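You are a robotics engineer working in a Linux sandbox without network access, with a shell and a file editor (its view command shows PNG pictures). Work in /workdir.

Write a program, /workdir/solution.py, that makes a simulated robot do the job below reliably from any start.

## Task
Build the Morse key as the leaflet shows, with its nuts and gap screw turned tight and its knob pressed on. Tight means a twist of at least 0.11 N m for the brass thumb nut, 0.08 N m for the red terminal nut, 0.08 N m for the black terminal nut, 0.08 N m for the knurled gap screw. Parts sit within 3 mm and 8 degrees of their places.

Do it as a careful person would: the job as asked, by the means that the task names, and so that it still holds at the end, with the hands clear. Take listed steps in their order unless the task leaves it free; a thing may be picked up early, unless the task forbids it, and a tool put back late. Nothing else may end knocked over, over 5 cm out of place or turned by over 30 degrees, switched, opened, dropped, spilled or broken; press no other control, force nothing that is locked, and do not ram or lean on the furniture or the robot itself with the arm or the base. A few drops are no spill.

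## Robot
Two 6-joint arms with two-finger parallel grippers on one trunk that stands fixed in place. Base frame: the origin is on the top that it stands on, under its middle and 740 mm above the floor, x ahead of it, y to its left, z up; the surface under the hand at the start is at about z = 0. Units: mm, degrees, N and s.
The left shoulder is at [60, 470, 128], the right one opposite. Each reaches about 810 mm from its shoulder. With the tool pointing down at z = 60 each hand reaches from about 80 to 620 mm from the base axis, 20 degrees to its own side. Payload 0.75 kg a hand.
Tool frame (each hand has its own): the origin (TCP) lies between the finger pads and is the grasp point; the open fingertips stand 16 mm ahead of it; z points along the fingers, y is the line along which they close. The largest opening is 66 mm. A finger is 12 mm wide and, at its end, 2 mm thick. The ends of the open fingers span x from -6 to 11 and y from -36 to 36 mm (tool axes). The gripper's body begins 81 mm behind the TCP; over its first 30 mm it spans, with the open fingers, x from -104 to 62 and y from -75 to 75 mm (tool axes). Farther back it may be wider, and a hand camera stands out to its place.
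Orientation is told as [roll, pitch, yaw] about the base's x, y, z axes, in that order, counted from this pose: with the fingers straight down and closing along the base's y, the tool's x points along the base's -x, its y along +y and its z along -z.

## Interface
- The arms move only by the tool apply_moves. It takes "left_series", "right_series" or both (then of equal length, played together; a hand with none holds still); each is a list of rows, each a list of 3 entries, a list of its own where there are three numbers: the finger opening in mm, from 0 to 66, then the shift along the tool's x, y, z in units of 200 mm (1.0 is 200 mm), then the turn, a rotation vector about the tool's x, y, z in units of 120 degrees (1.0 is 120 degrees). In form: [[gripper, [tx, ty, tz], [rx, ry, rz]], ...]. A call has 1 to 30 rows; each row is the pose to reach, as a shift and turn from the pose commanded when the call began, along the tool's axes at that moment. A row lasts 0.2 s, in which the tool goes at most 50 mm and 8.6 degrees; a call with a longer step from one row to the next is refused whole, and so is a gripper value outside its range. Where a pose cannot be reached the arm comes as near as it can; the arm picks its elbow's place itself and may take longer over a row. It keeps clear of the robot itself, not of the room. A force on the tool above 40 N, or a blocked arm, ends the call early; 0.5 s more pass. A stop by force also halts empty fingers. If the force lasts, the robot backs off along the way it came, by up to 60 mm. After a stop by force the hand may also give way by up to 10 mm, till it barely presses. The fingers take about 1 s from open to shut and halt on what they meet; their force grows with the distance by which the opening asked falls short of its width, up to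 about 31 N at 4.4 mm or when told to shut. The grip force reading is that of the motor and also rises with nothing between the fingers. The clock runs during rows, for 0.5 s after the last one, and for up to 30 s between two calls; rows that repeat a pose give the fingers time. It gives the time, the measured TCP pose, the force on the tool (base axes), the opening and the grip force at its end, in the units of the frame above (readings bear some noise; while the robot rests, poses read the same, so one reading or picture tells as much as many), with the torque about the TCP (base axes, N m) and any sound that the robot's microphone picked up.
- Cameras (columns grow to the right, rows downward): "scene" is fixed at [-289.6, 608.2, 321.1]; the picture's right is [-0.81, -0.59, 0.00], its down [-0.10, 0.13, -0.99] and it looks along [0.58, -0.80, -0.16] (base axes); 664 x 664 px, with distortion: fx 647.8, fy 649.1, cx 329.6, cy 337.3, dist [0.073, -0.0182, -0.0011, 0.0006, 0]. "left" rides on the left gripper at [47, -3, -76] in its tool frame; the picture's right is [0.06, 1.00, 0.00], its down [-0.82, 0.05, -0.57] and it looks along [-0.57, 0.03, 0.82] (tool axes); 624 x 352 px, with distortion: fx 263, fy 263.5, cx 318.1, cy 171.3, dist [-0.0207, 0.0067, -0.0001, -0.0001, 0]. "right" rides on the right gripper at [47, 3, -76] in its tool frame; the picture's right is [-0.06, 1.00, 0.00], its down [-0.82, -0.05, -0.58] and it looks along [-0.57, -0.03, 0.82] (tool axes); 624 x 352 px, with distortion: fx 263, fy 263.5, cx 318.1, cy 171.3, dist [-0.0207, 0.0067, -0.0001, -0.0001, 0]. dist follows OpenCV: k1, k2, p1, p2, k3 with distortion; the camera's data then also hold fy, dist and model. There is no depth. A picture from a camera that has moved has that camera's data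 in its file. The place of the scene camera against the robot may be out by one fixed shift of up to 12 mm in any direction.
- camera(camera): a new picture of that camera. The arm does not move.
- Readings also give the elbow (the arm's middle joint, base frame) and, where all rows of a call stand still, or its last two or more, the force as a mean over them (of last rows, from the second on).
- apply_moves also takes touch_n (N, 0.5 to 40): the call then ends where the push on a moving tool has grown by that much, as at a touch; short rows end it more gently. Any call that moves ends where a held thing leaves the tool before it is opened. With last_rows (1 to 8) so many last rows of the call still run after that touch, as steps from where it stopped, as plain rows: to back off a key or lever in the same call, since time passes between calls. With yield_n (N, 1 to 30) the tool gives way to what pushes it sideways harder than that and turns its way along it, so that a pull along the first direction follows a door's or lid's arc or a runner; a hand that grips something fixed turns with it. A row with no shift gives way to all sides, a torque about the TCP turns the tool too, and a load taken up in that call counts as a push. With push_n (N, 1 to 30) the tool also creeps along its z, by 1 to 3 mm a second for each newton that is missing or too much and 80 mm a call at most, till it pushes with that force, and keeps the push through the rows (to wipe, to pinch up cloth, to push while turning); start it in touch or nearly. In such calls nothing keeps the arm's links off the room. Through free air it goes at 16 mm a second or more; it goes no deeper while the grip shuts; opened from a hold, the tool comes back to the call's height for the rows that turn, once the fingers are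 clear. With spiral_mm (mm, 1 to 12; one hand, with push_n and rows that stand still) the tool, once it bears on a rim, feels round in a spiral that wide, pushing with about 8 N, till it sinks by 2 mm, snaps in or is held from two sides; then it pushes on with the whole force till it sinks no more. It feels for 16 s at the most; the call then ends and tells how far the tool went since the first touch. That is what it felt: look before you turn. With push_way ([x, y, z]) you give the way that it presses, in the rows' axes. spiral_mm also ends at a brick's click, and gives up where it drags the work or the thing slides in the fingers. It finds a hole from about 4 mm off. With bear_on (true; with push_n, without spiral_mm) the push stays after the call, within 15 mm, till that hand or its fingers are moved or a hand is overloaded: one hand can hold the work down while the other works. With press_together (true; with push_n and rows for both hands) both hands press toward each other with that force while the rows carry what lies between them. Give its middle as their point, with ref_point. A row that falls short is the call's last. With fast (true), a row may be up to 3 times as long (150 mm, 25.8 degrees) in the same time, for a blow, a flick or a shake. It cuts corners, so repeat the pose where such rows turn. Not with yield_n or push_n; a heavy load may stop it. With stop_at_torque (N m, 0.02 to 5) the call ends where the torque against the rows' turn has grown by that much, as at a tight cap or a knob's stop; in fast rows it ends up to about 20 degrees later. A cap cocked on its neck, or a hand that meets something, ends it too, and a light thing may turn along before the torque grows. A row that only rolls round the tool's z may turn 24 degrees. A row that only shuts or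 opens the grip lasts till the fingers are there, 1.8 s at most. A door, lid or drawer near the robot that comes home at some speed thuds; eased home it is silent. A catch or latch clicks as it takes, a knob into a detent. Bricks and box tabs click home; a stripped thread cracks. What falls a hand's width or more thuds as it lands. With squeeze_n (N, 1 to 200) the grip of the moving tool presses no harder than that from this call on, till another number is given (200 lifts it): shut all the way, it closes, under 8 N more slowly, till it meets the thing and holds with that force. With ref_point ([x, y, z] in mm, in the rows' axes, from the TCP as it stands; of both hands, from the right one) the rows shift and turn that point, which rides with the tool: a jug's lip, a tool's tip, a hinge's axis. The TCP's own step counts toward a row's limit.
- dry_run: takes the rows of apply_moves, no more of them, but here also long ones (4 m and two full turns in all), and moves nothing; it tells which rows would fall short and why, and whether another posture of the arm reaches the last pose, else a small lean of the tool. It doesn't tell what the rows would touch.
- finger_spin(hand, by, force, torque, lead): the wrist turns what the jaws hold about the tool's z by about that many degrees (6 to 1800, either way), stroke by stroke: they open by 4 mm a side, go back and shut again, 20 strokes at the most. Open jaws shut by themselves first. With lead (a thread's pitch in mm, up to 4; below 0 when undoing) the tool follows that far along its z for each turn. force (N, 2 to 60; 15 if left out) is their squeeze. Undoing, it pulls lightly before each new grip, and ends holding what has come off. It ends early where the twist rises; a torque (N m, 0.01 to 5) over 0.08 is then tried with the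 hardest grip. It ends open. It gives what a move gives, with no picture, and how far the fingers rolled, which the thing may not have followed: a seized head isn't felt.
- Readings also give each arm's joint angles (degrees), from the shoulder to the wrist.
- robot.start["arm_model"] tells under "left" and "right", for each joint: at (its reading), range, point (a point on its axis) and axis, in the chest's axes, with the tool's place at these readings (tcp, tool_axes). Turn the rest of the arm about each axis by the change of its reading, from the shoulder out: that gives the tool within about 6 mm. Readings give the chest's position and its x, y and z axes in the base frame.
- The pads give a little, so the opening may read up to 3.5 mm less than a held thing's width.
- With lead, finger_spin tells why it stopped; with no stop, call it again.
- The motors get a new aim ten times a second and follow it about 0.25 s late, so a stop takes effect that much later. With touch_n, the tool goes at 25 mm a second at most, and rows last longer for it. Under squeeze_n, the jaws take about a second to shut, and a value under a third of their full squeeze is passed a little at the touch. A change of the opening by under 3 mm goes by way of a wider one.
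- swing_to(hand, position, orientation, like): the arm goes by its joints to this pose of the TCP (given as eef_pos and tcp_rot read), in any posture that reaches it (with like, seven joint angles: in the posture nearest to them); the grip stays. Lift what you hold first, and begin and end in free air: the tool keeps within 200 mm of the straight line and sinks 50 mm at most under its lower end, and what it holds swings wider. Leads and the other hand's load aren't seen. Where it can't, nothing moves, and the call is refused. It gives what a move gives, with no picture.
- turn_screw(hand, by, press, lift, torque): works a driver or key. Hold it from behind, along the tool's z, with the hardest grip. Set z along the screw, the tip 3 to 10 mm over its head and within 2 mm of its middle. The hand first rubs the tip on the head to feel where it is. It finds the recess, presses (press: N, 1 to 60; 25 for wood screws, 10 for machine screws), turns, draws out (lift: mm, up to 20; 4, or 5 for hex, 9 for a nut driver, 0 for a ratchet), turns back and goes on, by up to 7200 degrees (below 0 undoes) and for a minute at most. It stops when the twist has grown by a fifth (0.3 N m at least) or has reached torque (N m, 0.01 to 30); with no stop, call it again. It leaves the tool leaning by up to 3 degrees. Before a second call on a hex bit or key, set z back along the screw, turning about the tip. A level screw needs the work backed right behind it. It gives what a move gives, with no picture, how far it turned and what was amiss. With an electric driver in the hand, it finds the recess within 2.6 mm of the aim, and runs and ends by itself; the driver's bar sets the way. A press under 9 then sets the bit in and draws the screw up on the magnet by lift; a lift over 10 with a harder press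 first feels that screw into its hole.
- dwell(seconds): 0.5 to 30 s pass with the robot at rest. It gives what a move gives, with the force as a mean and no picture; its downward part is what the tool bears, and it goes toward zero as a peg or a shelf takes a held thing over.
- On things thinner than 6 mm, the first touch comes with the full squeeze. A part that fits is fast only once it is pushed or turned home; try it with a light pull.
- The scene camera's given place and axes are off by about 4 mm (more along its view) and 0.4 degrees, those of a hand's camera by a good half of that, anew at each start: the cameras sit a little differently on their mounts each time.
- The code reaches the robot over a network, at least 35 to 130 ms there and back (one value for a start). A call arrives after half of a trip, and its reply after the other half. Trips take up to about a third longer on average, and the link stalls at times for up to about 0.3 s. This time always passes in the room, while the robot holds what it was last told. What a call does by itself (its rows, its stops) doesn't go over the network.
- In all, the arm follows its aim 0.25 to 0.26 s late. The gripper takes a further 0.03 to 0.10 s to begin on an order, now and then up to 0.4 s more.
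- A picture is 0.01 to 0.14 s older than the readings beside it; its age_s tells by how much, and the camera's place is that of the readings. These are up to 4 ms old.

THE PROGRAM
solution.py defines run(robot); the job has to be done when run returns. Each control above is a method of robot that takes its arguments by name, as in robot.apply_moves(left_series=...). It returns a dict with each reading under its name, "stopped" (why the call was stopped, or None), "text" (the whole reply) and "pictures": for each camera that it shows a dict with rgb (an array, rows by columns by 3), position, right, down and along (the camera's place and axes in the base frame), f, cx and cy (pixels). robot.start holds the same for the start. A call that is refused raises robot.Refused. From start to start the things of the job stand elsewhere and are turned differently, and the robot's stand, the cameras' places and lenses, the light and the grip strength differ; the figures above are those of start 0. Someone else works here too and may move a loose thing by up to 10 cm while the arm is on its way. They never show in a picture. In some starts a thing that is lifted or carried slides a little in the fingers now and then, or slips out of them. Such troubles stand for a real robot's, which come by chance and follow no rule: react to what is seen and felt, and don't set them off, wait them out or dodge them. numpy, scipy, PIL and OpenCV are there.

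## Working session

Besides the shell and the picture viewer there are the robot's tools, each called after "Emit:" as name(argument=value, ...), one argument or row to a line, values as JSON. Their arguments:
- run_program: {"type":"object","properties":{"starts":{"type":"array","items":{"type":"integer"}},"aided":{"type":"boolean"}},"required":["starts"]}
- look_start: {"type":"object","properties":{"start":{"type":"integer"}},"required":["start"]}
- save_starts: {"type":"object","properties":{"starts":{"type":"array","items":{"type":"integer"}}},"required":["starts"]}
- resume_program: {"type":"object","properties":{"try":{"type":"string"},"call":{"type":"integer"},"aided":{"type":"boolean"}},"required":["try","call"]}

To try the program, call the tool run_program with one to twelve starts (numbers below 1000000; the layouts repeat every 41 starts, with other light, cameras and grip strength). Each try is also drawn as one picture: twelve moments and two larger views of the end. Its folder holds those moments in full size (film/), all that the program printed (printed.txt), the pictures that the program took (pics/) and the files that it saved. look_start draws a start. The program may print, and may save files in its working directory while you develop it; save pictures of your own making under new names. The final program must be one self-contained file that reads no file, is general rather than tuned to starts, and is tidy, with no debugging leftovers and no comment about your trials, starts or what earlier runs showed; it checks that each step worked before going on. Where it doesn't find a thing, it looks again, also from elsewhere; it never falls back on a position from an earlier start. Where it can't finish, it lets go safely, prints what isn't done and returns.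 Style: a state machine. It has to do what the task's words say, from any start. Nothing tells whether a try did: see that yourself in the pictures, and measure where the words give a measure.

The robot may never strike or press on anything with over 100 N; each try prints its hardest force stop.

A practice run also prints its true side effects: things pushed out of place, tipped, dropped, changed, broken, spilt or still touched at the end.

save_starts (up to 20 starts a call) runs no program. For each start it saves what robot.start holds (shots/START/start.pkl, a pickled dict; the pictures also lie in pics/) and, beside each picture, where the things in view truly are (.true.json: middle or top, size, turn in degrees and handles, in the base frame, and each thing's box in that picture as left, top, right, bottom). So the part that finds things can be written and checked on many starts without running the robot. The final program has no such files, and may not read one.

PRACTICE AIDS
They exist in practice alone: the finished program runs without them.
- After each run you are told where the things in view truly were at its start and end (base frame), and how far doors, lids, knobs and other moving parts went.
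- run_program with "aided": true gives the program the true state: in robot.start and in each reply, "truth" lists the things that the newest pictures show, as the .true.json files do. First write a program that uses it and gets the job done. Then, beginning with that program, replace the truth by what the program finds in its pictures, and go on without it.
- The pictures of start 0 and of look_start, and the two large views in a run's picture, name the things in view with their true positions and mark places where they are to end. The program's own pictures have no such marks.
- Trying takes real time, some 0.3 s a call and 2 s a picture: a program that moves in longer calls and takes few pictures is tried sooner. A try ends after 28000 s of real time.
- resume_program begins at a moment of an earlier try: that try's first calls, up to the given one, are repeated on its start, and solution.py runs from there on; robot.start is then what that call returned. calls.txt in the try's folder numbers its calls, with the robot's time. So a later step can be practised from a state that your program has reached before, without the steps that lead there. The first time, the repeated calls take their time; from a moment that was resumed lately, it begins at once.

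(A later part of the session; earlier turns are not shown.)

```bash
cd /workdir; cat src/70_machine.py | cut -c1-130
```

```text
# ------------------------------------------------------------------ the state machine

class State(Enum):
    SURVEY = auto()      # sweep the table with both cameras
    CALIBRATE = auto()   # measure the base, and the arms against it
    CHART = auto()       # find the board, the obstacles and the parts in the survey
    SEEK = auto()        # look closely at the likeliest place of the next part
    GRASP = auto()       # take it
    DRAG = auto()        # draw a flat part out of a corner
    EXTRACT = auto()     # pick a round part out of a corner, any way round
    SET_DOWN = auto()    # put it on a free spot: to stand it up, or for the other arm
    INSERT = auto()      # lower it into its place
    PRESS = auto()       # push the knob home
    CHECK = auto()       # see that it is there
    TIGHTEN = auto()     # screw it down
    NEXT = auto()        # go on to the leaflet's next part
    RECOVER = auto()     # get clear after a move that ended early
    FINISH = auto()      # let go, take the hands away and report
    DONE = auto()


class Builder:
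    """Each state is a method of the same name that returns the next state."""

    MOST_STATES = 150
    MOST_SURVEYS = 8
    SQUEEZE = 15
    SNUG, TIGHT = 0.08, 0.15

    def __init__(self, robot):
        self.refused = robot.Refused
        self.rig = Rig(robot)
        self.todo, self.unsure = list(STEPS), []
        self.shots, self.base_known = [], False
        self.sightings, self.planner = {}, None
        self.begin_step()

    def begin_step(self):
        self.states = self.surveys = self.setbacks = self.second_thoughts = self.misses = self.fumbles = self.drags = 0
        self.rejected = []
        self.rig.sounds.clear()
        self.part = self.held = None
        self.fresh = self.placed = self.fastened = False

    @property
    def step(self):
        return self.todo[0]

    def run(self, state=State.SURVEY):
        while state is not State.DONE:
            state = self.advance(state)

    def advance(self, state):
        self.states += 1
        if self.states > self.MOST_STATES or self.surveys > self.MOST_SURVEYS:
            state = State.FINISH
        try:
            return getattr(self, state.name.lower())()
        except (Halted, self.refused) as trouble:
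            self.set_back(str(trouble))
            return State.RECOVER

    def set_back(self, reason, vary=True):
        print(f"{self.step.kind.name}: {reason}")
        self.setbacks += 1
        if self.planner and vary:
            self.planner.vary()

    def resume(self):
        """The state that goes on from where the part now is."""
        if self.planner is None or not self.base_known:
            return State.SURVEY
        if self.placed:
            return State.CHECK
        if self.held is None:
            return State.SEEK
        rig, kind = self.rig, self.step.kind
        direct = self.planner.worth_seating(rig.arm, kind, rig.seat(self.step), rig.key, inv(self.held.at))
        return State.INSERT if direct and self.held.kind is kind else State.SET_DOWN

    # finding

    def views(self):
        return [self.rig.view(*shot) for shot in self.shots]

    def survey(self):
        lane = LANES[self.surveys % len(LANES)] if self.base_known else LANES[0]
        self.shots = self.rig.sweep(*lane)
        self.surveys += 1
        self.fresh, self.rejected = True, []
        return State.CHART if self.base_known else State.CALIBRATE

    def calibrate(self):
        rig = self.rig
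        for _, rough in Grid(*TABLE_AREA).find(self.views(), plate, count=2):
            rough = shifted(rough, UP * (BOARD_TOP - rough[2, 3]))
            first = rig.arm if self.held else rig.nearest(rough[:3, 3])
            others = [] if self.held else [arm for arm in rig.arms if arm is not first]
            self.base_known = rig.calibrate(first, rough) and all(rig.calibrate(arm, None) for arm in others)
            if self.base_known:
                return State.CHART
            self.set_back("the base isn't where it seemed to be")
        return State.SURVEY

    def chart(self):
        rig, views = self.rig, self.views()
        rig.chart = rig.chart or Chart(views)
        rig.chart.raise_bodies(rig.known() + [(TRUNK, np.eye(4))])
        self.planner = self.planner or Planner(rig.arms, rig.chart)
        kinds = [step.kind for step in self.todo]
        found = {kind: [(score, at) for score, at in rig.chart.find(views, kind, rig.known())
                        if rig.chart.may_hold(at[:3, 3])]
                 for kind in dict.fromkeys(kinds)}
        self.sightings = share_out(found, {kind: kinds.count(kind) for kind in found})
        self.shots = []
        return self.resume()

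    def seek(self):
        rig, kind = self.rig, self.step.kind
        sightings = self.sightings[kind]
        if not sightings or sightings[0][0] < 0.25 - 0.04 * self.surveys:
            return State.SURVEY
        sighting = sightings.pop(0)[1]
        spot = sighting[:3, 3]
        vantage = self.planner.vantage(rig.nearest(spot), spot)
        if vantage is None or self.is_rejected(spot):
            return State.SEEK
        rig.use(rig.nearest(spot))
        rig.travel(vantage, 66)
        view = rig.look()
        around = [(score, at) for score, at in sightings_around(view, kind, spot, 150, rig.known())
                  if not self.is_rejected(at[:3, 3])]
        self.part = self.recognise(view, [at for _, at in around if norm((at[:3, 3] - spot)[:2]) < 40][:3] + [sighting])
        others = {other: found[0][1] for other, found in self.sightings.items() if found and other is not kind}
        if self.part is not None:
            self.expect_at(self.part.middle)
            self.second_thoughts = 0
            rig.chart.refresh(view, self.part)
            for other, at in others.items():
                if norm((at[:3, 3] - self.part.middle)[:2]) > 12:
                    rig.chart.stamp(other, at)
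            return State.GRASP
        self.set_back("not at the place where it was seen", vary=False)
        self.rejected.append(spot[:2])
        moved = [(score, at) for score, at in around
                 if score > 0.35 and rig.chart.may_hold(at[:3, 3]) and norm(at[:3, 3] - spot) > 15
                 and all(norm((at - there)[:2, 3]) > 20 for there in others.values())]
        sightings[:0] = moved[:1]
        return State.SEEK if moved or self.fresh else State.SURVEY

    @property
    def bar(self):
        """The belief that a part must earn. It falls as the search goes on, since the part may be half hidden."""
        return max(2.5 - 1.5 * self.surveys, -1 if self.step.kind.stuff == STEEL else -5)

    def expect_at(self, place):
        self.sightings[self.step.kind].insert(0, (1.0, level_pose(place)))
        self.rejected = [other for other in self.rejected if norm(other - place[:2]) > 15]

    def is_rejected(self, spot):
        """Whether this place was tried in vain since the last survey, or a long part is still laid out on it."""
        laid_out = [(step.kind, at) for step in self.todo[1:] if not step.kind.round and self.step.kind.round
                    for score, at in self.sightings[step.kind][:1] if score > 0.4]
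        tried = any(norm(spot[:2] - place) < 15 for place in self.rejected)
        return tried or any(covers(kind, at, spot, 6) for kind, at in laid_out)

    def recognise(self, view, sightings):
        """The wanted part, if the view shows it at one of these sightings and no other part fits the sight better."""
        kind, known, chart = self.step.kind, self.rig.known(), self.rig.chart
        rivals = {step.kind for step in self.todo if step.kind.stuff == kind.stuff and step.kind.round and kind.round}
        rivals.discard(kind)
        bar, found = self.bar + 0.15 * kind.size[0] * bool(kind.stand), []
        for sighting in sightings:
            part, merit = identify(view, kind, sighting, chart, known)
            if merit > bar and all(identify(view, rival, sighting, chart, known)[1] < merit for rival in rivals):
                found.append((merit, part))
                if merit > 4:
                    break
        return max(found, key=lambda guess: guess[0])[1] if found else None

    # taking and setting down

    def grasp(self):
        rig, kind = self.rig, self.step.kind
        arm, grip, opening = self.planner.picking(self.part, rig.seat(self.step), rig.key)
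        if arm is None or self.is_cornered(grip, opening):
            return State.DRAG if kind.stand else State.EXTRACT
        rig.use(arm)
        hand, views = self.part.at @ grip, []
        rig.travel(arm.over(shifted(hand, 45 * (UP - 0.5 * hand[:3, 2] * [1, 1, 0])), 0), opening)
        for margin in (6, 3):
            if views:
                arm.lower_to(shifted(self.part.at @ grip, 20 * UP))
            views.append(rig.look())
            seen = self.part.seen(views[-1], rig.known())
            self.part = reconsidered(views, seen, rig.chart, rig.known(), margin + 3 * self.second_thoughts)
            if self.part is not seen:
                self.second_thoughts += 1
                arm.rise(50)
                return State.GRASP
            if seen.score < min(-4, self.bar - 4):
                return self.lose_part("it is gone", vary=False)
        return self.close_on(grip, opening)

    def is_cornered(self, grip, opening):
        """Whether the part is loose, and the key is in the fingers' way or they keep missing it."""
        rig, middle = self.rig, self.part.middle
        dip = rig.chart.depths(outline_of(self.part.at @ grip, opening))[0] * covers(plate, rig.key, middle, 45)
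        return norm((middle - rig.seat(self.step)[:3, 3])[:2]) > 8 and (self.fumbles >= 2 or dip > 5 + 4 * self.drags)

    def pinch(self, hand):
        arm = self.rig.arm
        arm.settle(shifted(hand, 3 * UP), PAD, 1.0, 4)
        arm.settle(hand, PAD, 0.8, 4)
        arm.shut(self.SQUEEZE)

    def close_on(self, grip, opening):
        rig, arm, kind = self.rig, self.rig.arm, self.step.kind
        for floor in (0, BOARD_TOP) if self.part.doubt[2, 2] > 0.5 and not kind.stand else ():
            if abs(self.part.bottom - floor) < 3.5:
                self.part = self.part.grounded(floor)
        hand = self.part.at @ grip
        if covers(plate, rig.key, self.part.middle, 0):
            hand = shifted(hand, UP * min(rig.chart.depths(outline_of(hand, kind.width))[0], 3))
        self.pinch(hand)
        if not -3 < arm.gap - kind.width < 1.6:
            if arm.gap < 2 and not kind.stand and not covers(plate, rig.key, self.part.middle, 25):
                self.rejected.append(self.part.middle[:2])
            else:
                self.fumbles += 1
            arm.open(opening)
            return self.lose_part("the fingers didn't close on it")
        self.held, self.misses, self.fumbles = clamped(self.part, arm.hand), 0, 0
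        self.held = self.seen_in_hand(rig.look(self.carried()))
        self.sightings[kind].pop(0)
        self.planner.whim *= 0.7
        arm.rise(60)
        return self.resume() if self.holding() else State.RECOVER

    def come_over(self, arm, hand, opening):
        """Bring the fingers over a cornered part; gives their pose at it as a near look corrects that, or None."""
        rig, before = self.rig, self.part.middle
        self.fumbles, self.drags = 0, self.drags + 1
        if arm is None:
            self.set_back("no arm can get at it there")
            self.rejected.append(before[:2])
            return None
        rig.use(arm)
        rig.travel(shifted(hand, 40 * UP), opening)
        self.part = self.part.seen(rig.look(), rig.known())
        if self.part.score < min(0, self.bar):
            self.lose_part("it is gone", vary=False)
            return None
        return shifted(hand, self.part.middle - before)

    def drag(self):
        arm, hand, way = self.planner.dragging(self.part)
        hand = self.come_over(arm, hand, 66)
        if hand is None:
            return State.SEEK
        arm.shut(self.SQUEEZE)
        arm.lower_to(shifted(hand, 18 * UP))
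        arm.settle(shifted(hand, 5 * UP), THUMB, 1.0, 5)
        for share in np.linspace(0, 1, 6):
            goal = shifted(hand, share * way + UP * (self.part.middle[2] - self.part.top))
            arm.step(arm.centring(goal, THUMB))
            arm.bear_down(goal, THUMB, 3.0, 2.0)
        self.let_go(0)
        self.expect_at(self.part.middle + way)
        return State.SEEK

    def extract(self):
        """The part is then held as a lump that is taken to be upright, and only fit to be set down."""
        arm, hand, opening = self.planner.extracting(self.part)
        hand = self.come_over(arm, hand, opening)
        if hand is None:
            return State.SEEK
        arm.lower_to(shifted(hand, 20 * UP))
        self.pinch(hand)
        if arm.gap < 4:
            self.rejected.append(self.part.middle[:2])
            arm.open(opening)
            return self.lose_part("the fingers didn't close on it")
        lump = level_pose([*carry(arm.hand, PAD)[:2], self.part.bottom])
        self.held = Part(replace(self.step.kind, width=arm.gap), inv(arm.hand) @ lump, self.part.doubt)
        arm.rise(60)
        return State.SET_DOWN

    def lose_part(self, reason, vary=True):
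        self.set_back(reason, vary)
        self.fresh = False
        self.rig.arm.rise(60)
        return State.SEEK

    def holding(self):
        return self.held is not None and abs(self.rig.arm.gap - self.held.kind.width) < 4.0

    def carried(self):
        at = self.rig.arm.hand @ self.held.at
        return [(self.held.kind.shape_at(at), at)]

    def seen_in_hand(self, view):
        """The held part in the hand's frame as this view shows it; it may have slid in the fingers."""
        hand = self.rig.arm.hand
        doubts = (turned_spread(self.held.doubt + more, hand) for more in (0, spread_of([2.5, 0, 2.5, 0, 6, 0])))
        firm, slid = (Part(self.held.kind, hand @ self.held.at, doubt).seen(view, self.rig.known()) for doubt in doubts)
        part = slid if slid.score > max(firm.score, 0) + 4 else firm
        return Part(part.kind, inv(hand) @ part.at, self.held.doubt, part.score) if part.score > 0 else self.held

    def let_go(self, opening):
        self.rig.arm.push(-2)
        self.held = None
        self.rig.arm.open(opening)
        self.rig.arm.rise(50)

    def set_down(self):
        rig, arm, kind = self.rig, self.rig.arm, self.held.kind
        at = self.planner.setting_down(arm, kind, inv(self.held.at))
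        hand = at @ inv(self.held.at)
        rig.travel(shifted(hand, 20 * UP))
        if not self.holding():
            return State.RECOVER
        arm.settle(shifted(hand, 8 * UP), self.held.at[:3, 3], 2.0, 3)
        arm.bear_down(hand, self.held.at[:3, 3], 2.5, 4.0, 2.0)
        self.let_go(kind.width + 17)
        self.expect_at(carry(at, [0, 0, kind.middle]))
        return State.SEEK

    # putting in

    def goal(self, spin, height):
        """The hand's pose that has the held part over its seat, its underside at this height over the base's foot."""
        seat = self.rig.seat(self.step) @ level_pose((0, 0, height - self.step.seat[2]), spin)
        return seat @ inv(self.held.at)

    def height(self):
        return carry(inv(self.rig.key) @ self.rig.arm.hand, self.held.at[:3, 3])[2]

    def look_at_key(self, carried=()):
        """A near look, which must show the base about where it is thought to be."""
        view = self.rig.look(carried)
        if self.rig.key_quality is not None and self.rig.key_quality < 0.15:
            self.base_known = False
            raise Halted("the base isn't where it was")
        if self.step.on_lever or self.placed:
            self.rig.follow_lever(view, carried)
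        return view

    def take_aim(self):
        self.held = self.seen_in_hand(self.look_at_key(self.carried()))

    def insert(self):
        rig, arm, step = self.rig, self.rig.arm, self.step
        spin = self.planner.seating(arm, step.kind, rig.seat(step), rig.key, inv(self.held.at))[1]
        rig.travel(self.goal(spin, step.entry + 20))
        if not self.holding():
            return State.RECOVER
        self.take_aim()
        for _ in range(2):
            miss = offset(arm.hand, self.goal(spin, step.entry + 20))
            if norm(miss[:2]) > 9 or miss[2] > 12 or norm(miss[3:5]) > 3:
                arm.lower_to(self.goal(spin, step.entry + 20))
                self.take_aim()
        arm.settle(self.goal(spin, step.entry + 8), self.held.at[:3, 3], 1.0, 4)
        self.take_aim()
        if not self.slide_on(spin):
            self.set_back("it didn't go in")
            self.misses += 1
            arm.push(-2)
            arm.rise(60)
            return State.INSERT if self.misses < 2 + (not step.kind.steady) and self.held.score > 0 else State.SET_DOWN
        self.placed, self.misses = True, 0
        self.let_go(release_gap(step.kind))
        self.fastened = step.kind is knob and rig.snapped
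        return State.CHECK

    def slide_on(self, spin):
        """Lower the held part on its pin or into its hole, stirring it where it sticks; tells whether it went in."""
        arm, step, point = self.rig.arm, self.step, self.held.at[:3, 3]
        depth, home = step.entry - step.gives - step.slides_to, self.goal(spin, step.slides_to)
        arm.settle(self.goal(spin, step.entry + 3), point, 0.5, 7)
        arm.bear_down(self.goal(spin, step.entry + step.gives / 3), point, 3.0, 2.0)
        for radius in (1.4, 2.0, 2.6) if step.gives else ():
            arm.stir(home, point, radius + 0.3 * self.misses)
        arm.bear_down(home, point, 3.0, 3.0, 1.0)
        for radius in (0.9,) if step.gives else (0.9, 1.5, 2.1, 2.7, 3.4):
            if self.height() > step.slides_to + min(3.0, 0.4 * depth):
                arm.stir(home, point, radius)
                arm.bear_down(home, point, 2.5 + radius / 2, 3.0, 1.0 + radius / 2)
        self.rig.calibration.loosen_key(1.0)
        return self.height() < step.slides_to + max(3.0, 0.5 * depth) and norm(arm.miss(home, point)[:2]) < 4

    def press(self):
        rig, step = self.rig, self.step
        arm = self.hover(step.slides_to + KNOB_HEIGHT + 25, 66)
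        top = self.astride(step.slides_to + KNOB_HEIGHT, THUMB)
        arm.shut(200)
        arm.settle(shifted(top, 10 * UP), THUMB, 1.0, 4)
        arm.settle(shifted(top, 4 * UP), THUMB, 0.7, 5)
        arm.bear_down(shifted(top, -8 * UP), THUMB, 3.0, 3.0)
        for force in range(6, 25, 2):
            if rig.snapped or norm(arm.miss(top, THUMB)[:2]) > 7:
                break
            arm.push(force)
        arm.push(0)
        arm.rise(45)
        arm.open(66)
        self.fastened = rig.snapped
        if not self.fastened:
            self.set_back("it wasn't heard to snap on")
            self.misses += 1
        return State.CHECK

    def seen_seated(self):
        """The part as a new look shows it near its seat, and its offset from where it should now be."""
        rig, step = self.rig, self.step
        view = self.look_at_key()
        expected = shifted(rig.seat(step), UP * (0 if self.fastened else step.slides_to - step.seat[2]))
        doubt = spread_of([1.5, 1.5, 2, 3, 3, 0.1 if step.kind.round else 2])
        near, far = (Part(step.kind, expected, scale * doubt).seen(view, rig.known()) for scale in (1, 9))
        part = far if far.score > max(near.score, 2) + 6 and far.quality > 1.4 * near.quality + 0.05 else near
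        if step.kind is stud:
            part = reconsidered([view], part, rig.chart, rig.known(), 3)
        return part, offset(expected, part.at)

    def check(self):
        rig, step = self.rig, self.step
        self.part, miss = self.seen_seated()
        for aside in (70, -70):
            if self.part.score < 2:
                self.hover(step.entry + 60, 66, aside)
                self.part, miss = self.seen_seated()
        absent = self.part.score < 2
        too_high = miss[2] > max(3.5, 0.6 * (step.entry - step.slides_to))
        if self.fastened:
            if step.spin_tips and not absent and miss[2] > 3.2 and self.setbacks < 3:
                self.set_back("it isn't all the way down")
                self.fastened = False
                return State.TIGHTEN
        elif step.spin_tips and not absent and norm(miss[:2]) < 6 and self.part.tilt < 25:
            return State.TIGHTEN
        elif absent or too_high or norm(miss[:2]) > 4 or self.part.tilt > 14:
            self.set_back("it didn't stay in its place")
            self.placed = self.fresh = False
            self.expect_at(self.part.middle)
            return State.SEEK if absent else State.GRASP
        elif step.kind is knob and self.misses < 4:
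            return State.PRESS
        elif step.kind is knob:
            self.unsure.append(knob.name)
        rig.built[step] = inv(rig.key) @ (self.part.at if step.kind is lever else rig.seat(step))
        return State.NEXT

    # screwing down

    def astride(self, height, point=TIP, yaw=None):
        """The upright hand with a point of it on the seat's axis, at this height over the base's foot."""
        axes = hand_axes(heading(-self.rig.arm.hand[:3, 0]) if yaw is None else yaw)
        return pose(self.rig.seat(self.step)[:3, 3] + UP * (height - self.step.seat[2]) - axes @ point, axes)

    def hover(self, height, opening, aside=0):
        """Bring the nearer hand over the seat, facing the base, and measure where it is."""
        rig = self.rig
        place = rig.seat(self.step)[:3, 3]
        arm = rig.use(rig.nearest(place))
        rig.travel(arm.over(self.astride(height, yaw=heading(rig.key[:3, 3] - place) + aside), 0), opening)
        self.look_at_key()
        return arm

    def tighten(self):
        step, opening = self.step, release_gap(self.step.kind)
        arm = self.hover(step.spin_tips + 40, opening)
        snug = False
        for _ in range(18):
            too_high = -arm.miss(self.astride(step.spin_tips), TIP)[2]
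            if too_high < -3:
                arm.rise(25)
            arm.roll(-30 if snug else -150)
            if not -3 <= too_high < 12:
                arm.lower_to(self.astride(step.spin_tips + 14))
                arm.settle(self.astride(step.spin_tips + 3), TIP, 1.0, 4)
            arm.settle(self.astride(step.spin_tips), TIP, 0.7, 5)
            if arm.miss(self.astride(step.spin_tips), TIP)[2] > 4:
                continue
            arm.shut(200)
            if abs(arm.gap - step.kind.width) > 4:
                self.set_back("it isn't between the fingers")
                self.misses += 1
                break
            self.fastened = snug and arm.roll(30, 3.0, stop_at_torque=self.TIGHT)
            if self.fastened:
                break
            snug = arm.roll(150, stop_at_torque=self.SNUG)
            arm.open(opening)
        self.rig.calibration.loosen_key(1.5)
        arm.open(opening)
        arm.rise(50)
        if self.misses > 2:
            self.placed, self.fresh, self.misses = False, False, 0
            self.expect_at(self.part.middle)
        return self.resume()

    # going on and giving up

    def next(self):
        print(f"{self.todo.pop(0).kind.name}: done")
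        self.rig.chart.raise_bodies(self.rig.known() + [(TRUNK, np.eye(4))])
        self.planner.whim = 0.0
        self.begin_step()
        return State.SEEK if self.todo else State.FINISH

    def recover(self):
        arm = self.rig.arm
        if self.held is not None:
            arm.shut(self.SQUEEZE)
            if not self.holding():
                self.set_back("it has left the fingers")
                self.held, self.fresh = None, False
                self.expect_at(np.append(arm.hand[:2, 3], BOARD_TOP))
        if self.held is None and arm.opening == 0:
            arm.open(release_gap(self.step.kind))
        arm.rise(60)
        for other in self.rig.arms:
            if other.adrift:
                other.resync()
        return self.resume()

    def finish(self):
        try:
            if self.holding():
                self.set_down()
            elif self.rig.arm.opening == 0:
                self.rig.arm.open(45)
            for arm in sorted(self.rig.arms, key=lambda arm: arm is not self.rig.arm):
                self.rig.park(arm)
        except (Halted, self.refused) as trouble:
            print(f"The hands couldn't be taken away: {trouble}")
        undone = self.unsure + [step.kind.name for step in self.todo]
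        print("Not done: " + ", ".join(undone) if undone else "The Morse key is built.")
        return State.DONE


def run(robot):
    Builder(robot).run()
```

```bash
cd /workdir; cat tq.py; cat dv.py; cat lg.sh; cat sm.sh; ls runs | tail -40
```

```text
"measure the twist at which each tightened part turns on"
import dv
from lib import *
def measure(b,state):
    rig=b.rig;keep=b.todo
    def yaw(step):
        rig.arm.snap();T=[t for t in dv.final(dv.G['rec']) if any(k in t['name'] and K is step.kind for k,K in dv.KN.items()) and 'morse' not in t['name']]
        return min(T,key=lambda t:norm(np.array(t['centre'][:2])-rig.seat(step)[:2,3]))['yaw'] if T else np.nan
    for i in (4,5,6,9,10):
        step=STEPS[i];b.todo=[step];op=release_gap(step.kind);arm=b.hover(step.spin_tips+40,op);arm.roll(-30)
        arm.lower_to(b.astride(step.spin_tips+14));arm.settle(b.astride(step.spin_tips+3),TIP,1.0,4);arm.settle(b.astride(step.spin_tips),TIP,.7,5)
        def tick():
            arm.play([arm.aim+[0,0,0,0,0,1.0]],rests=3);return -arm.reply[arm.side+'_wrist_torque'][2]
        free=[tick() for _ in range(9)];print('TQ',step.kind.name,'free',np.round(free,2).tolist())
        arm.shut(200);y0=yaw(step);a0=arm.angles[5];rows=[]
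        for k in range(26):
            t=tick();y=wrap(y0-yaw(step));rows.append(f'{t:.2f}/{arm.angles[5]-a0:.1f}/{y:.0f}')
            if y>=5 or t>0.36: break
        print('TQ   gap',arm.gap,'torque/wrist/nut',' '.join(rows));arm.play([np.append(arm.aim[:5],arm.angles[5])]);arm.open(op);arm.rise(50)
    b.todo=keep;return State.DONE
def curve(b,state):
    rig=b.rig;keep=b.todo
    def yaw(step):
        T=[t for t in dv.final(dv.G['rec']) if any(k in t['name'] and K is step.kind for k,K in dv.KN.items()) and 'morse' not in t['name']]
        return min(T,key=lambda t:norm(np.array(t['centre'][:2])-rig.seat(step)[:2,3]))['yaw'] if T else np.nan
    def base(): return next((t['yaw'] for t in dv.final(dv.G['rec']) if t['name']=='key base'),0)
    for i in (4,5,10):
        step=STEPS[i];b.todo=[step];op=release_gap(step.kind);arm=b.hover(step.spin_tips+40,op);arm.roll(-30)
        arm.lower_to(b.astride(step.spin_tips+14));arm.settle(b.astride(step.spin_tips+3),TIP,1.0,4);arm.settle(b.astride(step.spin_tips),TIP,.7,5)
        def tick(by):
            T=[]
            for k in range(4): arm.play([arm.aim+[0,0,0,0,0,by/4]]);T.append(arm.reply[arm.side+'_wrist_torque'][2])
            return np.mean(T)
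        print('TQ',step.kind.name,'free',np.round([tick(d) for d in (4,4,4,-4,-4,-4)],3).tolist())
        arm.shut(200);arm.snap();y0=yaw(step);a0=arm.angles[5]
        for by,n in ((4,22),(-4,22)):
            rows=[];ys=[]
            for k in range(n):
                t=tick(by);arm.snap();y=wrap(y0-yaw(step));rows.append(f'{t:.2f}/{arm.angles[5]-a0:.0f}/{y:.0f}');ys.append(y)
                if len(ys)>5 and ys[-1]==ys[-5] and abs(t)>.2: break
            print('TQ  ',by,'base',base(),'torque/wrist/nut',' '.join(rows))
        arm.play([np.append(arm.aim[:5],arm.angles[5])]);arm.open(op);arm.rise(50)
    b.todo=keep;return State.DONE
"dev wrapper: logs, overlays, checkpoints"
import sys,os,pickle,time,traceback,zlib
sys.path.insert(0,'/workdir')
import lib
from lib import *
from devrun import Rec,P,U
np.set_printoptions(precision=1,suppress=True,linewidth=200)
KN=dict(stud=stud,spring=spring,thumb=thumb_nut,gap=gap_screw,knob=knob,red=red_nut,black=black_nut,disc=disc,lever=lever,bridge=bridge)
G=dict(rec=None,b=None,outs=[],pic=None,quiet=0)
def log(*a): print(*a,flush=True)
def truth(kind,near):
    T=G['rec'].truth
    if not T: return ''
    T=T['things'] if isinstance(T,dict) else T
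    T=[t for t in T if any(k in t['name'] and K is kind for k,K in KN.items()) and 'morse' not in t['name']]
    if not T: return 'true:none'
    t=min(T,key=lambda t:norm(np.array(t['centre'][:2])-near[:2]));return f"true {t['centre']} z0 {t['foot_top_z'][0]} tilt {t['tilt']} yaw {t['yaw']}"
def flush():
    if G['pic'] is not None:
        n,p=G['pic'];im=cv2.resize(np.uint8(p.rgb.clip(0,255)),None,fx=2,fy=2,interpolation=cv2.INTER_CUBIC)
        for o,c in G['outs']:
            for x,y in o.pixels*2+.5: cv2.circle(im,(int(round(x)),int(round(y))),0,c,-1)
        cv2.imwrite(f'v{n:04d}.jpg',im[...,::-1],[1,92])
    G['pic']=None;G['outs']=[]
def hook(cls,name):
    def deco(f):
        old=getattr(cls,name);setattr(cls,name,lambda *a,**k:f(old,*a,**k))
    return deco
@hook(Outline,'search')
def _(old,s,*a): G['ol']=s;return old(s,*a)
@hook(Fit,'refine')
def _(old,s,*a): old(s,*a);s.outline=G.get('ol')
@hook(Rig,'picture')
def _(old,s):
    flush();p=old(s);G['pic']=(G['rec'].n,p);return p
@hook(Rig,'fit_key')
def _(old,s,p,*a):
    at=s.key_in_camera(s.calibration.state);f=old(s,p,*a)
    if f.length: G['outs'].append((f.outline,(0,255,255)))
    G.setdefault('bq',[]).append(f'q{f.quality:.2f} n{f.length:.0f} {offset(at,f.at)[:3]}');return f
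@hook(Rig,'learn_key')
def _(old,s,*a):
    G['bq']=[];old(s,*a);log(f'  [{G["rec"].n}] base',G['bq'][0],('-> '+G['bq'][-1]) if f'q{s.key_quality or 0:.2f}'!=G['bq'][0][:5] and s.key_quality else '')
@hook(Arm,'push')
def _(old,s,f): old(s,f);log(f'  push {f} z {s.hand[2,3]:.1f}',short(s))
@hook(View,'fit')
def _(old,s,shape,*a):
    f=old(s,shape,*a);G['last']=f
    if f.length and not G['quiet']: G['outs'].append((f.outline,(255,0,255)))
    return f
@hook(Part,'seen')
def _(old,s,view,known):
    p=old(s,view,known)
    if not G['quiet']:
        if G.get('cases'): G['cases'][-1]['fits'].append((s.at,s.doubt,p.at,p.score))
        o=inv(G['b'].rig.key)@p.at;c=carry(p.at,[0,0,np.ptp(p.kind.shape.points[:,2])/2])
        log(f'  [{G["rec"].n}] seen s{p.score:.0f} q{G["last"].quality:.2f} d',offset(s.at,p.at)[:5],'c',c,f'tilt {p.tilt:.0f}',('key '+str(o[:3,3])) if abs(o[0,3])<100 and abs(o[1,3])<46 else '',truth(p.kind,c))
    return p
@hook(lib,'identify')
def _(old,view,kind,*a):
    G['quiet']+=1;p,m=old(view,kind,*a);G['quiet']-=1;c=carry(p.at,[0,0,np.ptp(kind.shape.points[:,2])/2])
    log(f'  [{G["rec"].n}] identify {kind.name} s{m:.0f} c',c,f'tilt {p.tilt:.0f} head {heading(p.at[:3,2] if p.tilt>45 else p.at[:3,0]):.0f}',truth(kind,c))
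    f=view.fit(*p.body,spread_of([.01]*6),a[-1]);return p,m
@hook(Rig,'follow_lever')
def _(old,s,*a):
    G['last']=None;old(s,*a)
    for st,at in s.built.items():
        if st.kind is lever: log(f'  lever q{G["last"].quality:.2f} n{G["last"].length:.0f}',at[:3,3],turn_vector(at))
@hook(Planner,'picking')
def _(old,s,part,*a):
    t=time.process_time();arm,grip,op=r=old(s,part,*a)
    if arm: h=part.at@grip;log(f'  plan {arm.side} yaw {heading(-h[:3,0]):.0f} lean {lean_of(h):.0f} grip {lean_of(grip):.0f} open {op:.0f} cost {s.strain(arm,h,op,True):.1f} joints',arm.calibration.angles(arm.side,h).round(),f'{time.process_time()-t:.1f}s')
    return r
@hook(Planner,'dragging')
def _(old,s,part):
    arm,h,way=r=old(s,part)
    if arm: log(f'  DRAG {arm.side} yaw {heading(-h[:3,0]):.0f} lean {lean_of(h):.0f} way',way,'top',carry(h,THUMB));G.setdefault('sb',[]).append(f'{G["rec"].n}:DRAG')
    return r
@hook(Planner,'extracting')
def _(old,s,part):
    arm,h,op=r=old(s,part)
    if arm: log(f'  EXTRACT {arm.side} yaw {heading(-h[:3,0]):.0f} lean {lean_of(h):.0f} open {op:.0f} cost {s.strain(arm,h,op,True):.1f}');G.setdefault('sb',[]).append(f'{G["rec"].n}:EXTRACT')
    return r
@hook(Planner,'setting_down')
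def _(old,s,arm,kind,grip):
    at=old(s,arm,kind,grip);h=at@grip;log('  set down at',at[:3,3],f'tilt {angle_between(at[:3,2],UP):.0f} lean {lean_of(h):.0f} cost {s.strain(arm,h,kind.width+17,True):.1f}',arm.calibration.angles(arm.side,h).round());return at
def short(a): return f"P{a.pressing:.0f} lead {a.lead:.0f} tilt {norm(offset(a.hand,G.get('goal',a.hand))[3:5]):.1f}"
for nm in('settle','bear_down'):
    @hook(Arm,nm)
    def _(old,s,hand,point,*a,nm=nm):
        G['goal']=hand;n=G['rec'].n;old(s,hand,point,*a);log(f'  [{G["rec"].n}] {nm} x{G["rec"].n-n} miss',s.miss(hand,point),short(s),f'{s.side[0]}{s.angles[2]:.0f}')
@hook(Arm,'stir')
def _(old,s,h,p,r): old(s,h,p,r);log(f'  stir {r} h {G["b"].height():.1f} miss',s.miss(h,p)[:2],short(s))
@hook(Arm,'shut')
def _(old,s,q): old(s,q);log(f'  [{G["rec"].n}] shut gap {s.gap}')
@hook(Arm,'roll')
def _(old,s,to,*a,**k):
    r=old(s,to,*a,**k)
    if k: log(f'  [{G["rec"].n}] roll {k["stop_at_torque"]} stop {r} at {s.angles[5]:.0f} gap {s.gap} Tz {G["rec"].log[-2 if r else -1][2][s.side+"_wrist_torque"][2]} tips',carry(inv(G['b'].rig.key)@s.hand,TIP))
    return r
@hook(Arm,'note')
def _(old,s,reply):
    for l in reply.get('text','').splitlines():
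        if 'heard' in l: log('  ##',l)
    return old(s,reply)
@hook(Builder,'set_back')
def _(old,s,why,*a,**k):
    G.setdefault('sb',[]).append(f'{G["rec"].n}:{why[:46]}');old(s,why,*a,**k)
@hook(lib,'reconsidered')
def _(old,views,part,*a):
    G['quiet']+=1;p=old(views,part,*a);G['quiet']-=1
    if p is not part: log(f'  RECONSIDERED tilt {part.tilt:.0f} -> {p.tilt:.0f} head {heading(p.at[:3,2]):.0f} s{p.score:.0f}')
    return p
@hook(Rig,'look')
def _(old,s,*a):
    v=old(s,*a);b=G['b'];arm=s.arm
    G.setdefault('cases',[]).append(dict(n=G['rec'].n,state=G.get('state'),shot=len(G['rec'].log)-1,side=arm.side,bal=arm.balance,cam=v.camera,gap=arm.gap,tool=v.own[0][1],key=s.key,hand=arm.hand,
        step=STEPS.index(b.step),built=[(STEPS.index(k),at) for k,at in s.built.items()],truth=G['rec'].truth,fits=[],held=b.held is not None,fastened=b.fastened))
    return v
def now(): return next((r['time'] for _,_,r in reversed(G['rec'].log) if r.get('time') is not None),0)
def start_no(): return int(os.getcwd().split('start')[-1].split('_')[0].split('/')[0])
def toss(b):
    "let the held part fall on the way to its seat"
    rig,arm=b.rig,b.rig.arm;rng=np.random.default_rng(G['rec'].n);here=rig.aloft(arm.hand,TRAVEL_HEIGHT);way=(rig.seat(b.step)-here)[:3,3]*[1,1,0]
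    a=shifted(here,way*rng.uniform(0,.4));arm.move(here,a);arm.opening=min(arm.gap+12,66.)
    arm.play(arm.chain.line(arm.aim,arm.calibration.angles(arm.side,shifted(a,unit(way)*45)),15.),rests=1);log('  TOSSED at',a[:3,3].round());G.setdefault('sb',[]).append(f'{G["rec"].n}:TOSS')
    return State.RECOVER
def final(rec):
    T=rec.truth;T=(T['things'] if isinstance(T,dict) else T) or []
    return T
def main(robot,resume=None,patch=None,until=None,tosses=(),most=None):
    tosses=list(tosses)
    if most: Builder.MOST_STATES=most
    out=sys.stdout;sys.stdout=open('log.txt','w');rec=G['rec']=Rec(robot,resume[1] if resume else 0);trail=[]
    try:
        if resume:
            u=U(open(f'/workdir/runs/{resume[0]}/ck_{resume[1]}.pkl','rb'));u.robot=rec;b,state=u.load();b.refused=robot.Refused
            for k,v in dict(fumbles=0,drags=0,unsure=[]).items(): b.__dict__.setdefault(k,v)
            b.rig.sounds=[]
            if not hasattr(b.rig.chart,'label'): b.rig.chart.label=b.rig.chart.find_label()
            for a in b.rig.arms: a.sounds=b.rig.sounds
        else: b,state=Builder(rec),State.SURVEY
        G['b']=b
        if patch: state=patch(b,state) or state
        while state is not State.DONE:
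            name=b.step.kind.name if b.todo else '-'
            log(f'[{rec.n}] t={now():.0f} {name}: {state.name}');trail.append(name.split()[0][:3].upper()+':' if state is State.SEEK and b.states==0 else '');trail.append(state.name[:3].lower()+' ' if state.name not in('NEXT',) else '')
            if state.name in('SEEK','INSERT','TIGHTEN','SET_DOWN','CHECK') and b.planner:
                keep=b.shots,b.refused;b.shots,b.refused=[],None;save(b,state,rec.n);b.shots,b.refused=keep
            if state is State.SURVEY or state is State.CHART: pass
            G['state']=state.name
            if state is State.INSERT and STEPS.index(b.step) in tosses:
                tosses.remove(STEPS.index(b.step))
                try: state=toss(b)
                except (Halted,b.refused): state=State.RECOVER
                continue
            state=b.advance(state)
            if state is State.SEEK and trail[-1]=='cha ': log('  sightings',{k.name[:9]:[(round(s,2),*a[:2,3].astype(int).tolist()) for s,a in v[:2]] for k,v in b.sightings.items()})
            if until and until(b,state): break
    except Exception: traceback.print_exc(file=sys.stdout);traceback.print_exc(file=out)
    finally:
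        flush();sys.stdout=out
        for _,_,r in rec.log[1:]: r.pop('truth',None) if 'pictures' not in r else None
        rec.save();pickle.dump(G.get('cases',[]),open('cases.pkl','wb'));txt=''.join(trail).replace('see gra ins che ','ok ').replace('tig che ','T ')+f' t={now():.0f} cpu={time.process_time():.0f} left {len(b.todo)}'
        open('sum.txt','w').write(txt+'\n  '+' | '.join(G.get('sb',[]))+'\n');print(f'left {len(b.todo)}')
class PP(P):
    def persistent_id(s,o):
        if isinstance(o,Rec): return 'robot'
        if isinstance(o,Step): return ('step',STEPS.index(o))
        if isinstance(o,Kind): return next((('kind',k) for k,v in vars(lib).items() if v is o),None)
def persistent_load(s,i): return s.robot if i=='robot' else STEPS[i[1]] if i[0]=='step' else getattr(lib,i[1])
U.persistent_load=persistent_load
def save(b,state,n):
    ch=b.rig.chart;PP(open(f'ck_{n}.pkl','wb')).dump((b,state))
def probe(tag):
    "a picture only for its truth"
    b=G['b']
    if not G.get('probe') or G.get('state')!='INSERT' or STEPS.index(b.step) not in G['probe'] or b.held is None: return
    arm=b.rig.arm;arm.snap();T={t['name']:t for t in final(G['rec'])};base=T.get('key base')
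    if not base: return
    M=inv(level_pose((*base['centre'][:2],9),base['yaw']));me=inv(b.rig.key)@arm.hand@b.held.at
    out=[f"{n[-6:]} {carry(M,t['centre'])} tilt {t['tilt']} z {t['foot_top_z']}" for n,t in T.items() if n=='key lever' or any(k in n and K is b.step.kind for k,K in KN.items()) and norm(np.array(t['centre'][:2])-b.rig.seat(b.step)[:2,3])<20]
    log(f'    TRUE {tag}',' | '.join(out),'| me',carry(me,[0,0,np.ptp(b.step.kind.shape.points[:,2])/2]),'tip',me[:3,3],'seat',(inv(b.rig.key)@b.rig.seat(b.step))[:2,3])
for nm in('settle','bear_down','stir'):
    @hook(Arm,nm)
    def _(old,s,*a,nm=nm): old(s,*a);probe(nm)
#!/bin/bash
# lg.sh RUN FROM TO : log lines between two call numbers
awk -v a=$2 -v b=$3 '{ if (match($0,/^ *\[[0-9]+\]/)) { s=substr($0,RSTART,RLENGTH); gsub(/[^0-9]/,"",s); n=s+0 } if (n>=a && n<=b) print }' /workdir/runs/$1/log.txt | grep -v -E "${4:-^$}" | sed -E 's/  +/ /g; s/\[ /[/g; s/\.0([],])/\1/g; s/ d \[[^]]*\]//' | cut -c1-${W:-150} | head -${N:-60}
#!/bin/bash
for d in /workdir/runs/$1*; do echo -n "${d##*start}: "; head -1 $d/sum.txt | sed -E 's/sur cal cha //; s/[A-Z]{3}:ok (T |pre che )?([A-Z]{3}:|fin)/\2/g; s/[A-Z]{3}:ok (T |pre che )?([A-Z]{3}:|fin)/\2/g; s/[A-Z]{3}:ok (T |pre che )?([A-Z]{3}:|fin)/\2/g' | cut -c1-${W:-330}; tail -1 $d/sum.txt | sed -E "s/not at the place where it was seen/NP/g; s/a move ended early \(//g; s/it isn't between the fingers/NBF/g; s/ \| /|/g" | cut -c1-${W:-330} | grep -v '^ *$'; done
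034_start216
035_start209
035_start212
035_start214
035_start215
036_start209
037_start215
038_start246
038_start247
038_start249
038_start259
038_start260
038_start264
038_start272
038_start283
039_start247
040_start264
041_start264
042_start293
042_start299
042_start302
042_start303
042_start304
042_start306
042_start307
042_start308
042_start309
042_start310
043_start311
043_start312
043_start330
043_start332
043_start333
043_start335
043_start336
043_start337
043_start338
043_start339
044_start310
045_start310
```

```bash
cd /workdir; grep TQ runs/045_start310/log.txt | cut -c1-700; grep TQ runs/044_start310/log.txt | cut -c1-500
```

```text
TQ brass thumb nut free [0.013, 0.007, 0.073, -0.005, -0.02, -0.02]
TQ   4 base -90.0 torque/wrist/nut -0.03/4/0 0.07/7/0 0.13/11/2 0.12/14/5 0.16/19/9 0.11/23/13 0.15/27/17 0.16/31/21 0.15/34/24 0.16/38/28 0.14/42/32 0.14/46/36 0.20/50/39 0.22/54/42 0.28/57/44 0.25/62/48 0.40/65/49 0.40/69/49 0.35/74/50 0.29/78/50 0.21/83/50 0.27/86/50
TQ   -4 base -90.0 torque/wrist/nut 0.03/85/50 -0.17/81/46 -0.17/77/42 -0.26/74/41 -0.47/71/39 -0.28/66/38 -0.17/61/37 -0.20/57/37 -0.25/53/36 -0.27/50/35 -0.27/45/34 -0.32/41/30 -0.13/37/27 -0.14/33/23 -0.11/29/19 -0.10/24/15 -0.12/21/12 -0.11/17/8 -0.11/12/4 -0.12/8/0 -0.11/5/-4 -0.12/1/-8
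TQ brass thumb nut free [-0.01, 0.01, -0.003, -0.035, -0.02, 0.0]
TQ   4 base -90.0 torque/wrist/nut 0.23/2/2 0.26/6/6 0.32/10/8 0.35/14/10 0.34/18/12 0.23/22/13 0.38/26/15 0.42/29/18 0.45/33/21 0.47/37/23 0.52/41/26 0.28/47/27 0.17/51/27 0.27/54/28 0.29/58/28 0.29/63/29 0.36/65/30 0.53/69/32 0.54/73/33 0.56/76/35 0.18/85/36 -0.10/88/36
TQ brass thumb nut free [-0.06, -0.08, -0.02, -0.08, -0.06, 0.02, -0.01, -0.05, -0.0]
TQ   gap 16.7 torque/wrist/nut -0.03/0.7/0 -0.13/1.3/0 -0.15/2.0/0 -0.14/3.1/1 -0.18/3.7/1 -0.18/4.6/2 -0.22/5.9/3 -0.20/6.9/4 -0.16/7.8/5
TQ brass thumb nut free [-0.05, 0.03, -0.02, -0.02, -0.04, -0.0, 0.04, 0.01, -0.01]
TQ   gap 17.6 torque/wrist/nut -0.17/0.2/0 -0.14/0.8/1 -0.16/1.8/1 -0.20/2.6/2 -0.16/3.8/3 -0.12/5.3/3 -0.18/5.9/3 -0.17/7.0/4 -0.10/7.9/4 -0.19/8.9/5
TQ gap screw free [-0.0, 0.03, -0.02, -0.05, -0.04, 0.06, -0.01, -0.04, -0.0]
TQ   gap 16.4 torque/wrist/nut -0.11/0.5/0 -0.12/1.1/0 -0.09/2.4/0 -0.13/3.2/0 -0.13/4.5/0 -0.06/5.2/0 -0.15/6.4/0 -0.13/7.1/0 -0.17/7.8/0 -0.13/9.0/0 -0.26/9.5/0 -0.30/10.3/0 -0.32/11.2/0 -0.34/12.3/0 -0.28/13.7/0 -0.30/14.4/0 -0.25/15.5/0 -0.30/16.1/0 -0.26/17.3/0 -0.28/18.5/0 -0.30/19.2/0 -0.29/20.6/0 -0.25/21.5/0 -0.25/22.5/0 -0.26/23.6/0 -0.24/24.8/0
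TQ black terminal nut free [-0.05, -0.06, -0.0, -0.07, -0.03, -0.04, -0.02, -0.0, -0.02]
TQ   gap 16.6 torque/wrist/nut 0.05/0.8/0 -0.02/1.8/0 -0.02/2.1/0 -0.11/2.6/0 -0.12/3.3/0 -0.20/4.3/1 -0.22/4.9/1 -0.27/5.9/1 -0.37/6.6/1 -0.37/7.2/1 -0.34/8.3/1 -0.41/8.9/1 -0.33/10.3/1 -0.44/10.7/1 -0.46/11.7/1 -0.43/12.8/1 -0.37/14.0/1 -0.43/15.0/1 -0.37/16.1/1 -0.40/17.3/1 -0.36/18.1/1 -0.32/19.0/1 -0.33/20.4/1 -0.33/21.4/1 -0.39/22.4/1 -0.31/23.5/1
TQ red terminal nut free [-0.04, -0.0, -0.0, -0.04, -0.03, 0.01, -0.04, -0.0, -0.03]
TQ   gap 16.1 torque/wrist/nut -0.09/0.2/0 -0.11/1.2/0 -0.10/2.6/0 -0.12/3.0/0 -0.10/4.4/0 -0.07/5.8/0 -0.12/6.6/0 -0.05/7.6/0 -0.07/8.8/0 -0.06/9.5/0 -0.02/10.7/0 -0.02/12.2/0 0.01/13.0/0 -0.06/13.7/0 -0.07/14.5/0 -0.14/15.0/0 -0.16/15.9/0 -0.27/16.6/0 -0.26/17.4/0 -0.31/18.2/0 -0.35/19.0/0 -0.35/19.7/0 -0.41/20.5/0 -0.34/21.8/0 -0.40/22.6/0 -0.38/23.3/0
```

```bash
cd /workdir; cat src/27_kinds.py | cut -c1-130; cat runs/042_start310/printed.txt | head -30 | cut -c1-300; ls runs/042_start310 | grep -v jpg | tr '\n' ' '
```

```text
@dataclass(frozen=True, eq=False)
class Kind:
    """What is known of a sort of part. Its frame has z up from its underside, and x along it if it is long."""

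    name: str
    shape: Shape
    stuff: int
    size: tuple             # length and width of the patch that it shows from above
    level: float            # height of that patch over its underside
    middle: float = 0.0     # height of the middle of its widest piece
    tips: float = 0.0       # height of the fingertips when it is held upright
    width: float = 0.0      # the opening that holds it
    tilts: tuple = (0,)     # the tilts at which it can rest
    steady: float = 0.0     # a tilt from which it falls back upright
    stand: float = 0.0      # height of the supports on which it is laid out
    period: int = 15        # the turn after which it looks the same

    @property
    def round(self):
        return self.size[0] == self.size[1]

    @cached_property
    def lying(self):
        """Its shape when it lies: steel then shows by its edges alone, and polished brass in its own colour."""
        steel = self.stuff == STEEL
        solids = [solid for solid in self.shape.solids if solid.stuff == HOLE or np.ptp(solid.points[:, 2]) > 1]
        stuffs = [MIRROR if steel else self.stuff if solid.stuff == MIRROR else solid.stuff for solid in solids]
        return Shape(*(Solid(solid.points, stuff, steel) for solid, stuff in zip(solids, stuffs)))

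    def shape_at(self, at):
        return self.lying if abs(at[2, 2]) < 0.6 else self.shape


spring = Kind("coil spring", SPRING, BLUE, (12, 12), 9, 6.8, 4.5, 12.1, (0, 90), 16)
stud = Kind("contact stud", STUD, STEEL, (13, 13), 11, 6.0, 5.8, 12.2, (0, 90, 180), 20)
lever = Kind("lever", LEVER, BRASS, (146, 13), 7, 5.0, 0.5, 11.6, stand=10, period=360)
bridge = Kind("bridge", BRIDGE, BRASS, (76, 24), 4, 3.3, 0.5, 23.3, stand=9, period=180)
thumb_nut = Kind("brass thumb nut", THUMB_NUT, BRASS, (19, 19), 12, 8.5, 4.5, 17.8, (0, 90, 180), 18)
gap_screw = Kind("gap screw", GAP_SCREW, STEEL, (17, 17), 30, 26.3, 22.5, 16.5, (0, 73, 90, 180))
disc = Kind("finger disc", DISC, BLACK, (44, 44), 2, 1.9, -1.5, 43.2, stand=10)
knob = Kind("knob", KNOB, BLACK, (28, 28), 19, 20.0, 14.0, 27.5, (0, 74, 175), 10)
black_nut = Kind("black terminal nut", BLACK_NUT, BLACK, (18, 18), 11, 7.5, 4.5, 16.8, (0, 90, 180), 20)
red_nut = Kind("red terminal nut", RED_NUT, RED, (18, 18), 11, 7.5, 4.5, 16.8, (0, 90, 180), 20)
plate = Kind("base", BASE, BLACK, (200, 92), 22, period=360)


@dataclass(frozen=True, eq=False)
class Step:
    """One part of the leaflet. Places and heights are in the frame of the key's base."""

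    kind: Kind
    seat: tuple             # where its underside ends
    entry: float            # the height at which it meets its pin, ring or slot
    slides_to: float        # the height to which it slides before it is turned or pressed
    yaw: float = 0.0
    spin_tips: float = 0.0  # for a threaded part, the height of the fingertips while they turn it
    on_lever: bool = False
    gives: float = 0.0      # how far the seat gives way under a part that misses its hole


STEPS = (Step(spring, (24, 0, 22), 30.7, 22),
         Step(stud, (56, 0, 22.5), 26.9, 22.5),
         Step(lever, (10, 0, 36), 42, 36),
         Step(bridge, (-16, 0, 47.4), 67, 47.4, yaw=90),
         Step(thumb_nut, (-16, -28, 54), 67, 59, spin_tips=60),
         Step(thumb_nut, (-16, 28, 54), 67, 59, spin_tips=60),
         Step(gap_screw, (-52, 0, 28.5), 45.7, 34.4, spin_tips=54.5, on_lever=True, gives=4.5),
         Step(disc, (71, 0, 45.7), 62, 45.7, on_lever=True),
         Step(knob, (71, 0, 49.5), 62, 51, on_lever=True),
         Step(black_nut, (-84, 32, 27.5), 39.8, 32.3, spin_tips=32),
         Step(red_nut, (-84, -32, 27.5), 39.8, 32.3, spin_tips=32))
left 0
calls.txt cases.pkl ck_119.pkl ck_143.pkl ck_144.pkl ck_157.pkl ck_173.pkl ck_174.pkl ck_188.pkl ck_212.pkl ck_213.pkl ck_232.pkl ck_252.pkl ck_256.pkl ck_366.pkl ck_367.pkl ck_381.pkl ck_391.pkl ck_409.pkl ck_429.pkl ck_430.pkl ck_44.pkl ck_500.pkl ck_501.pkl ck_514.pkl ck_540.pkl ck_541.pkl ck_62.pkl ck_635.pkl ck_636.pkl ck_649.pkl ck_674.pkl ck_675.pkl ck_688.pkl ck_707.pkl ck_723.pkl ck_724.pkl ck_741.pkl ck_754.pkl ck_755.pkl ck_82.pkl ck_83.pkl ck_867.pkl ck_868.pkl ck_886.pkl ck_906.pkl ck_907.pkl ck_984.pkl ck_99.pkl film film.png log.pkl log.txt pics printed.txt solution.py sum.txt 
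```

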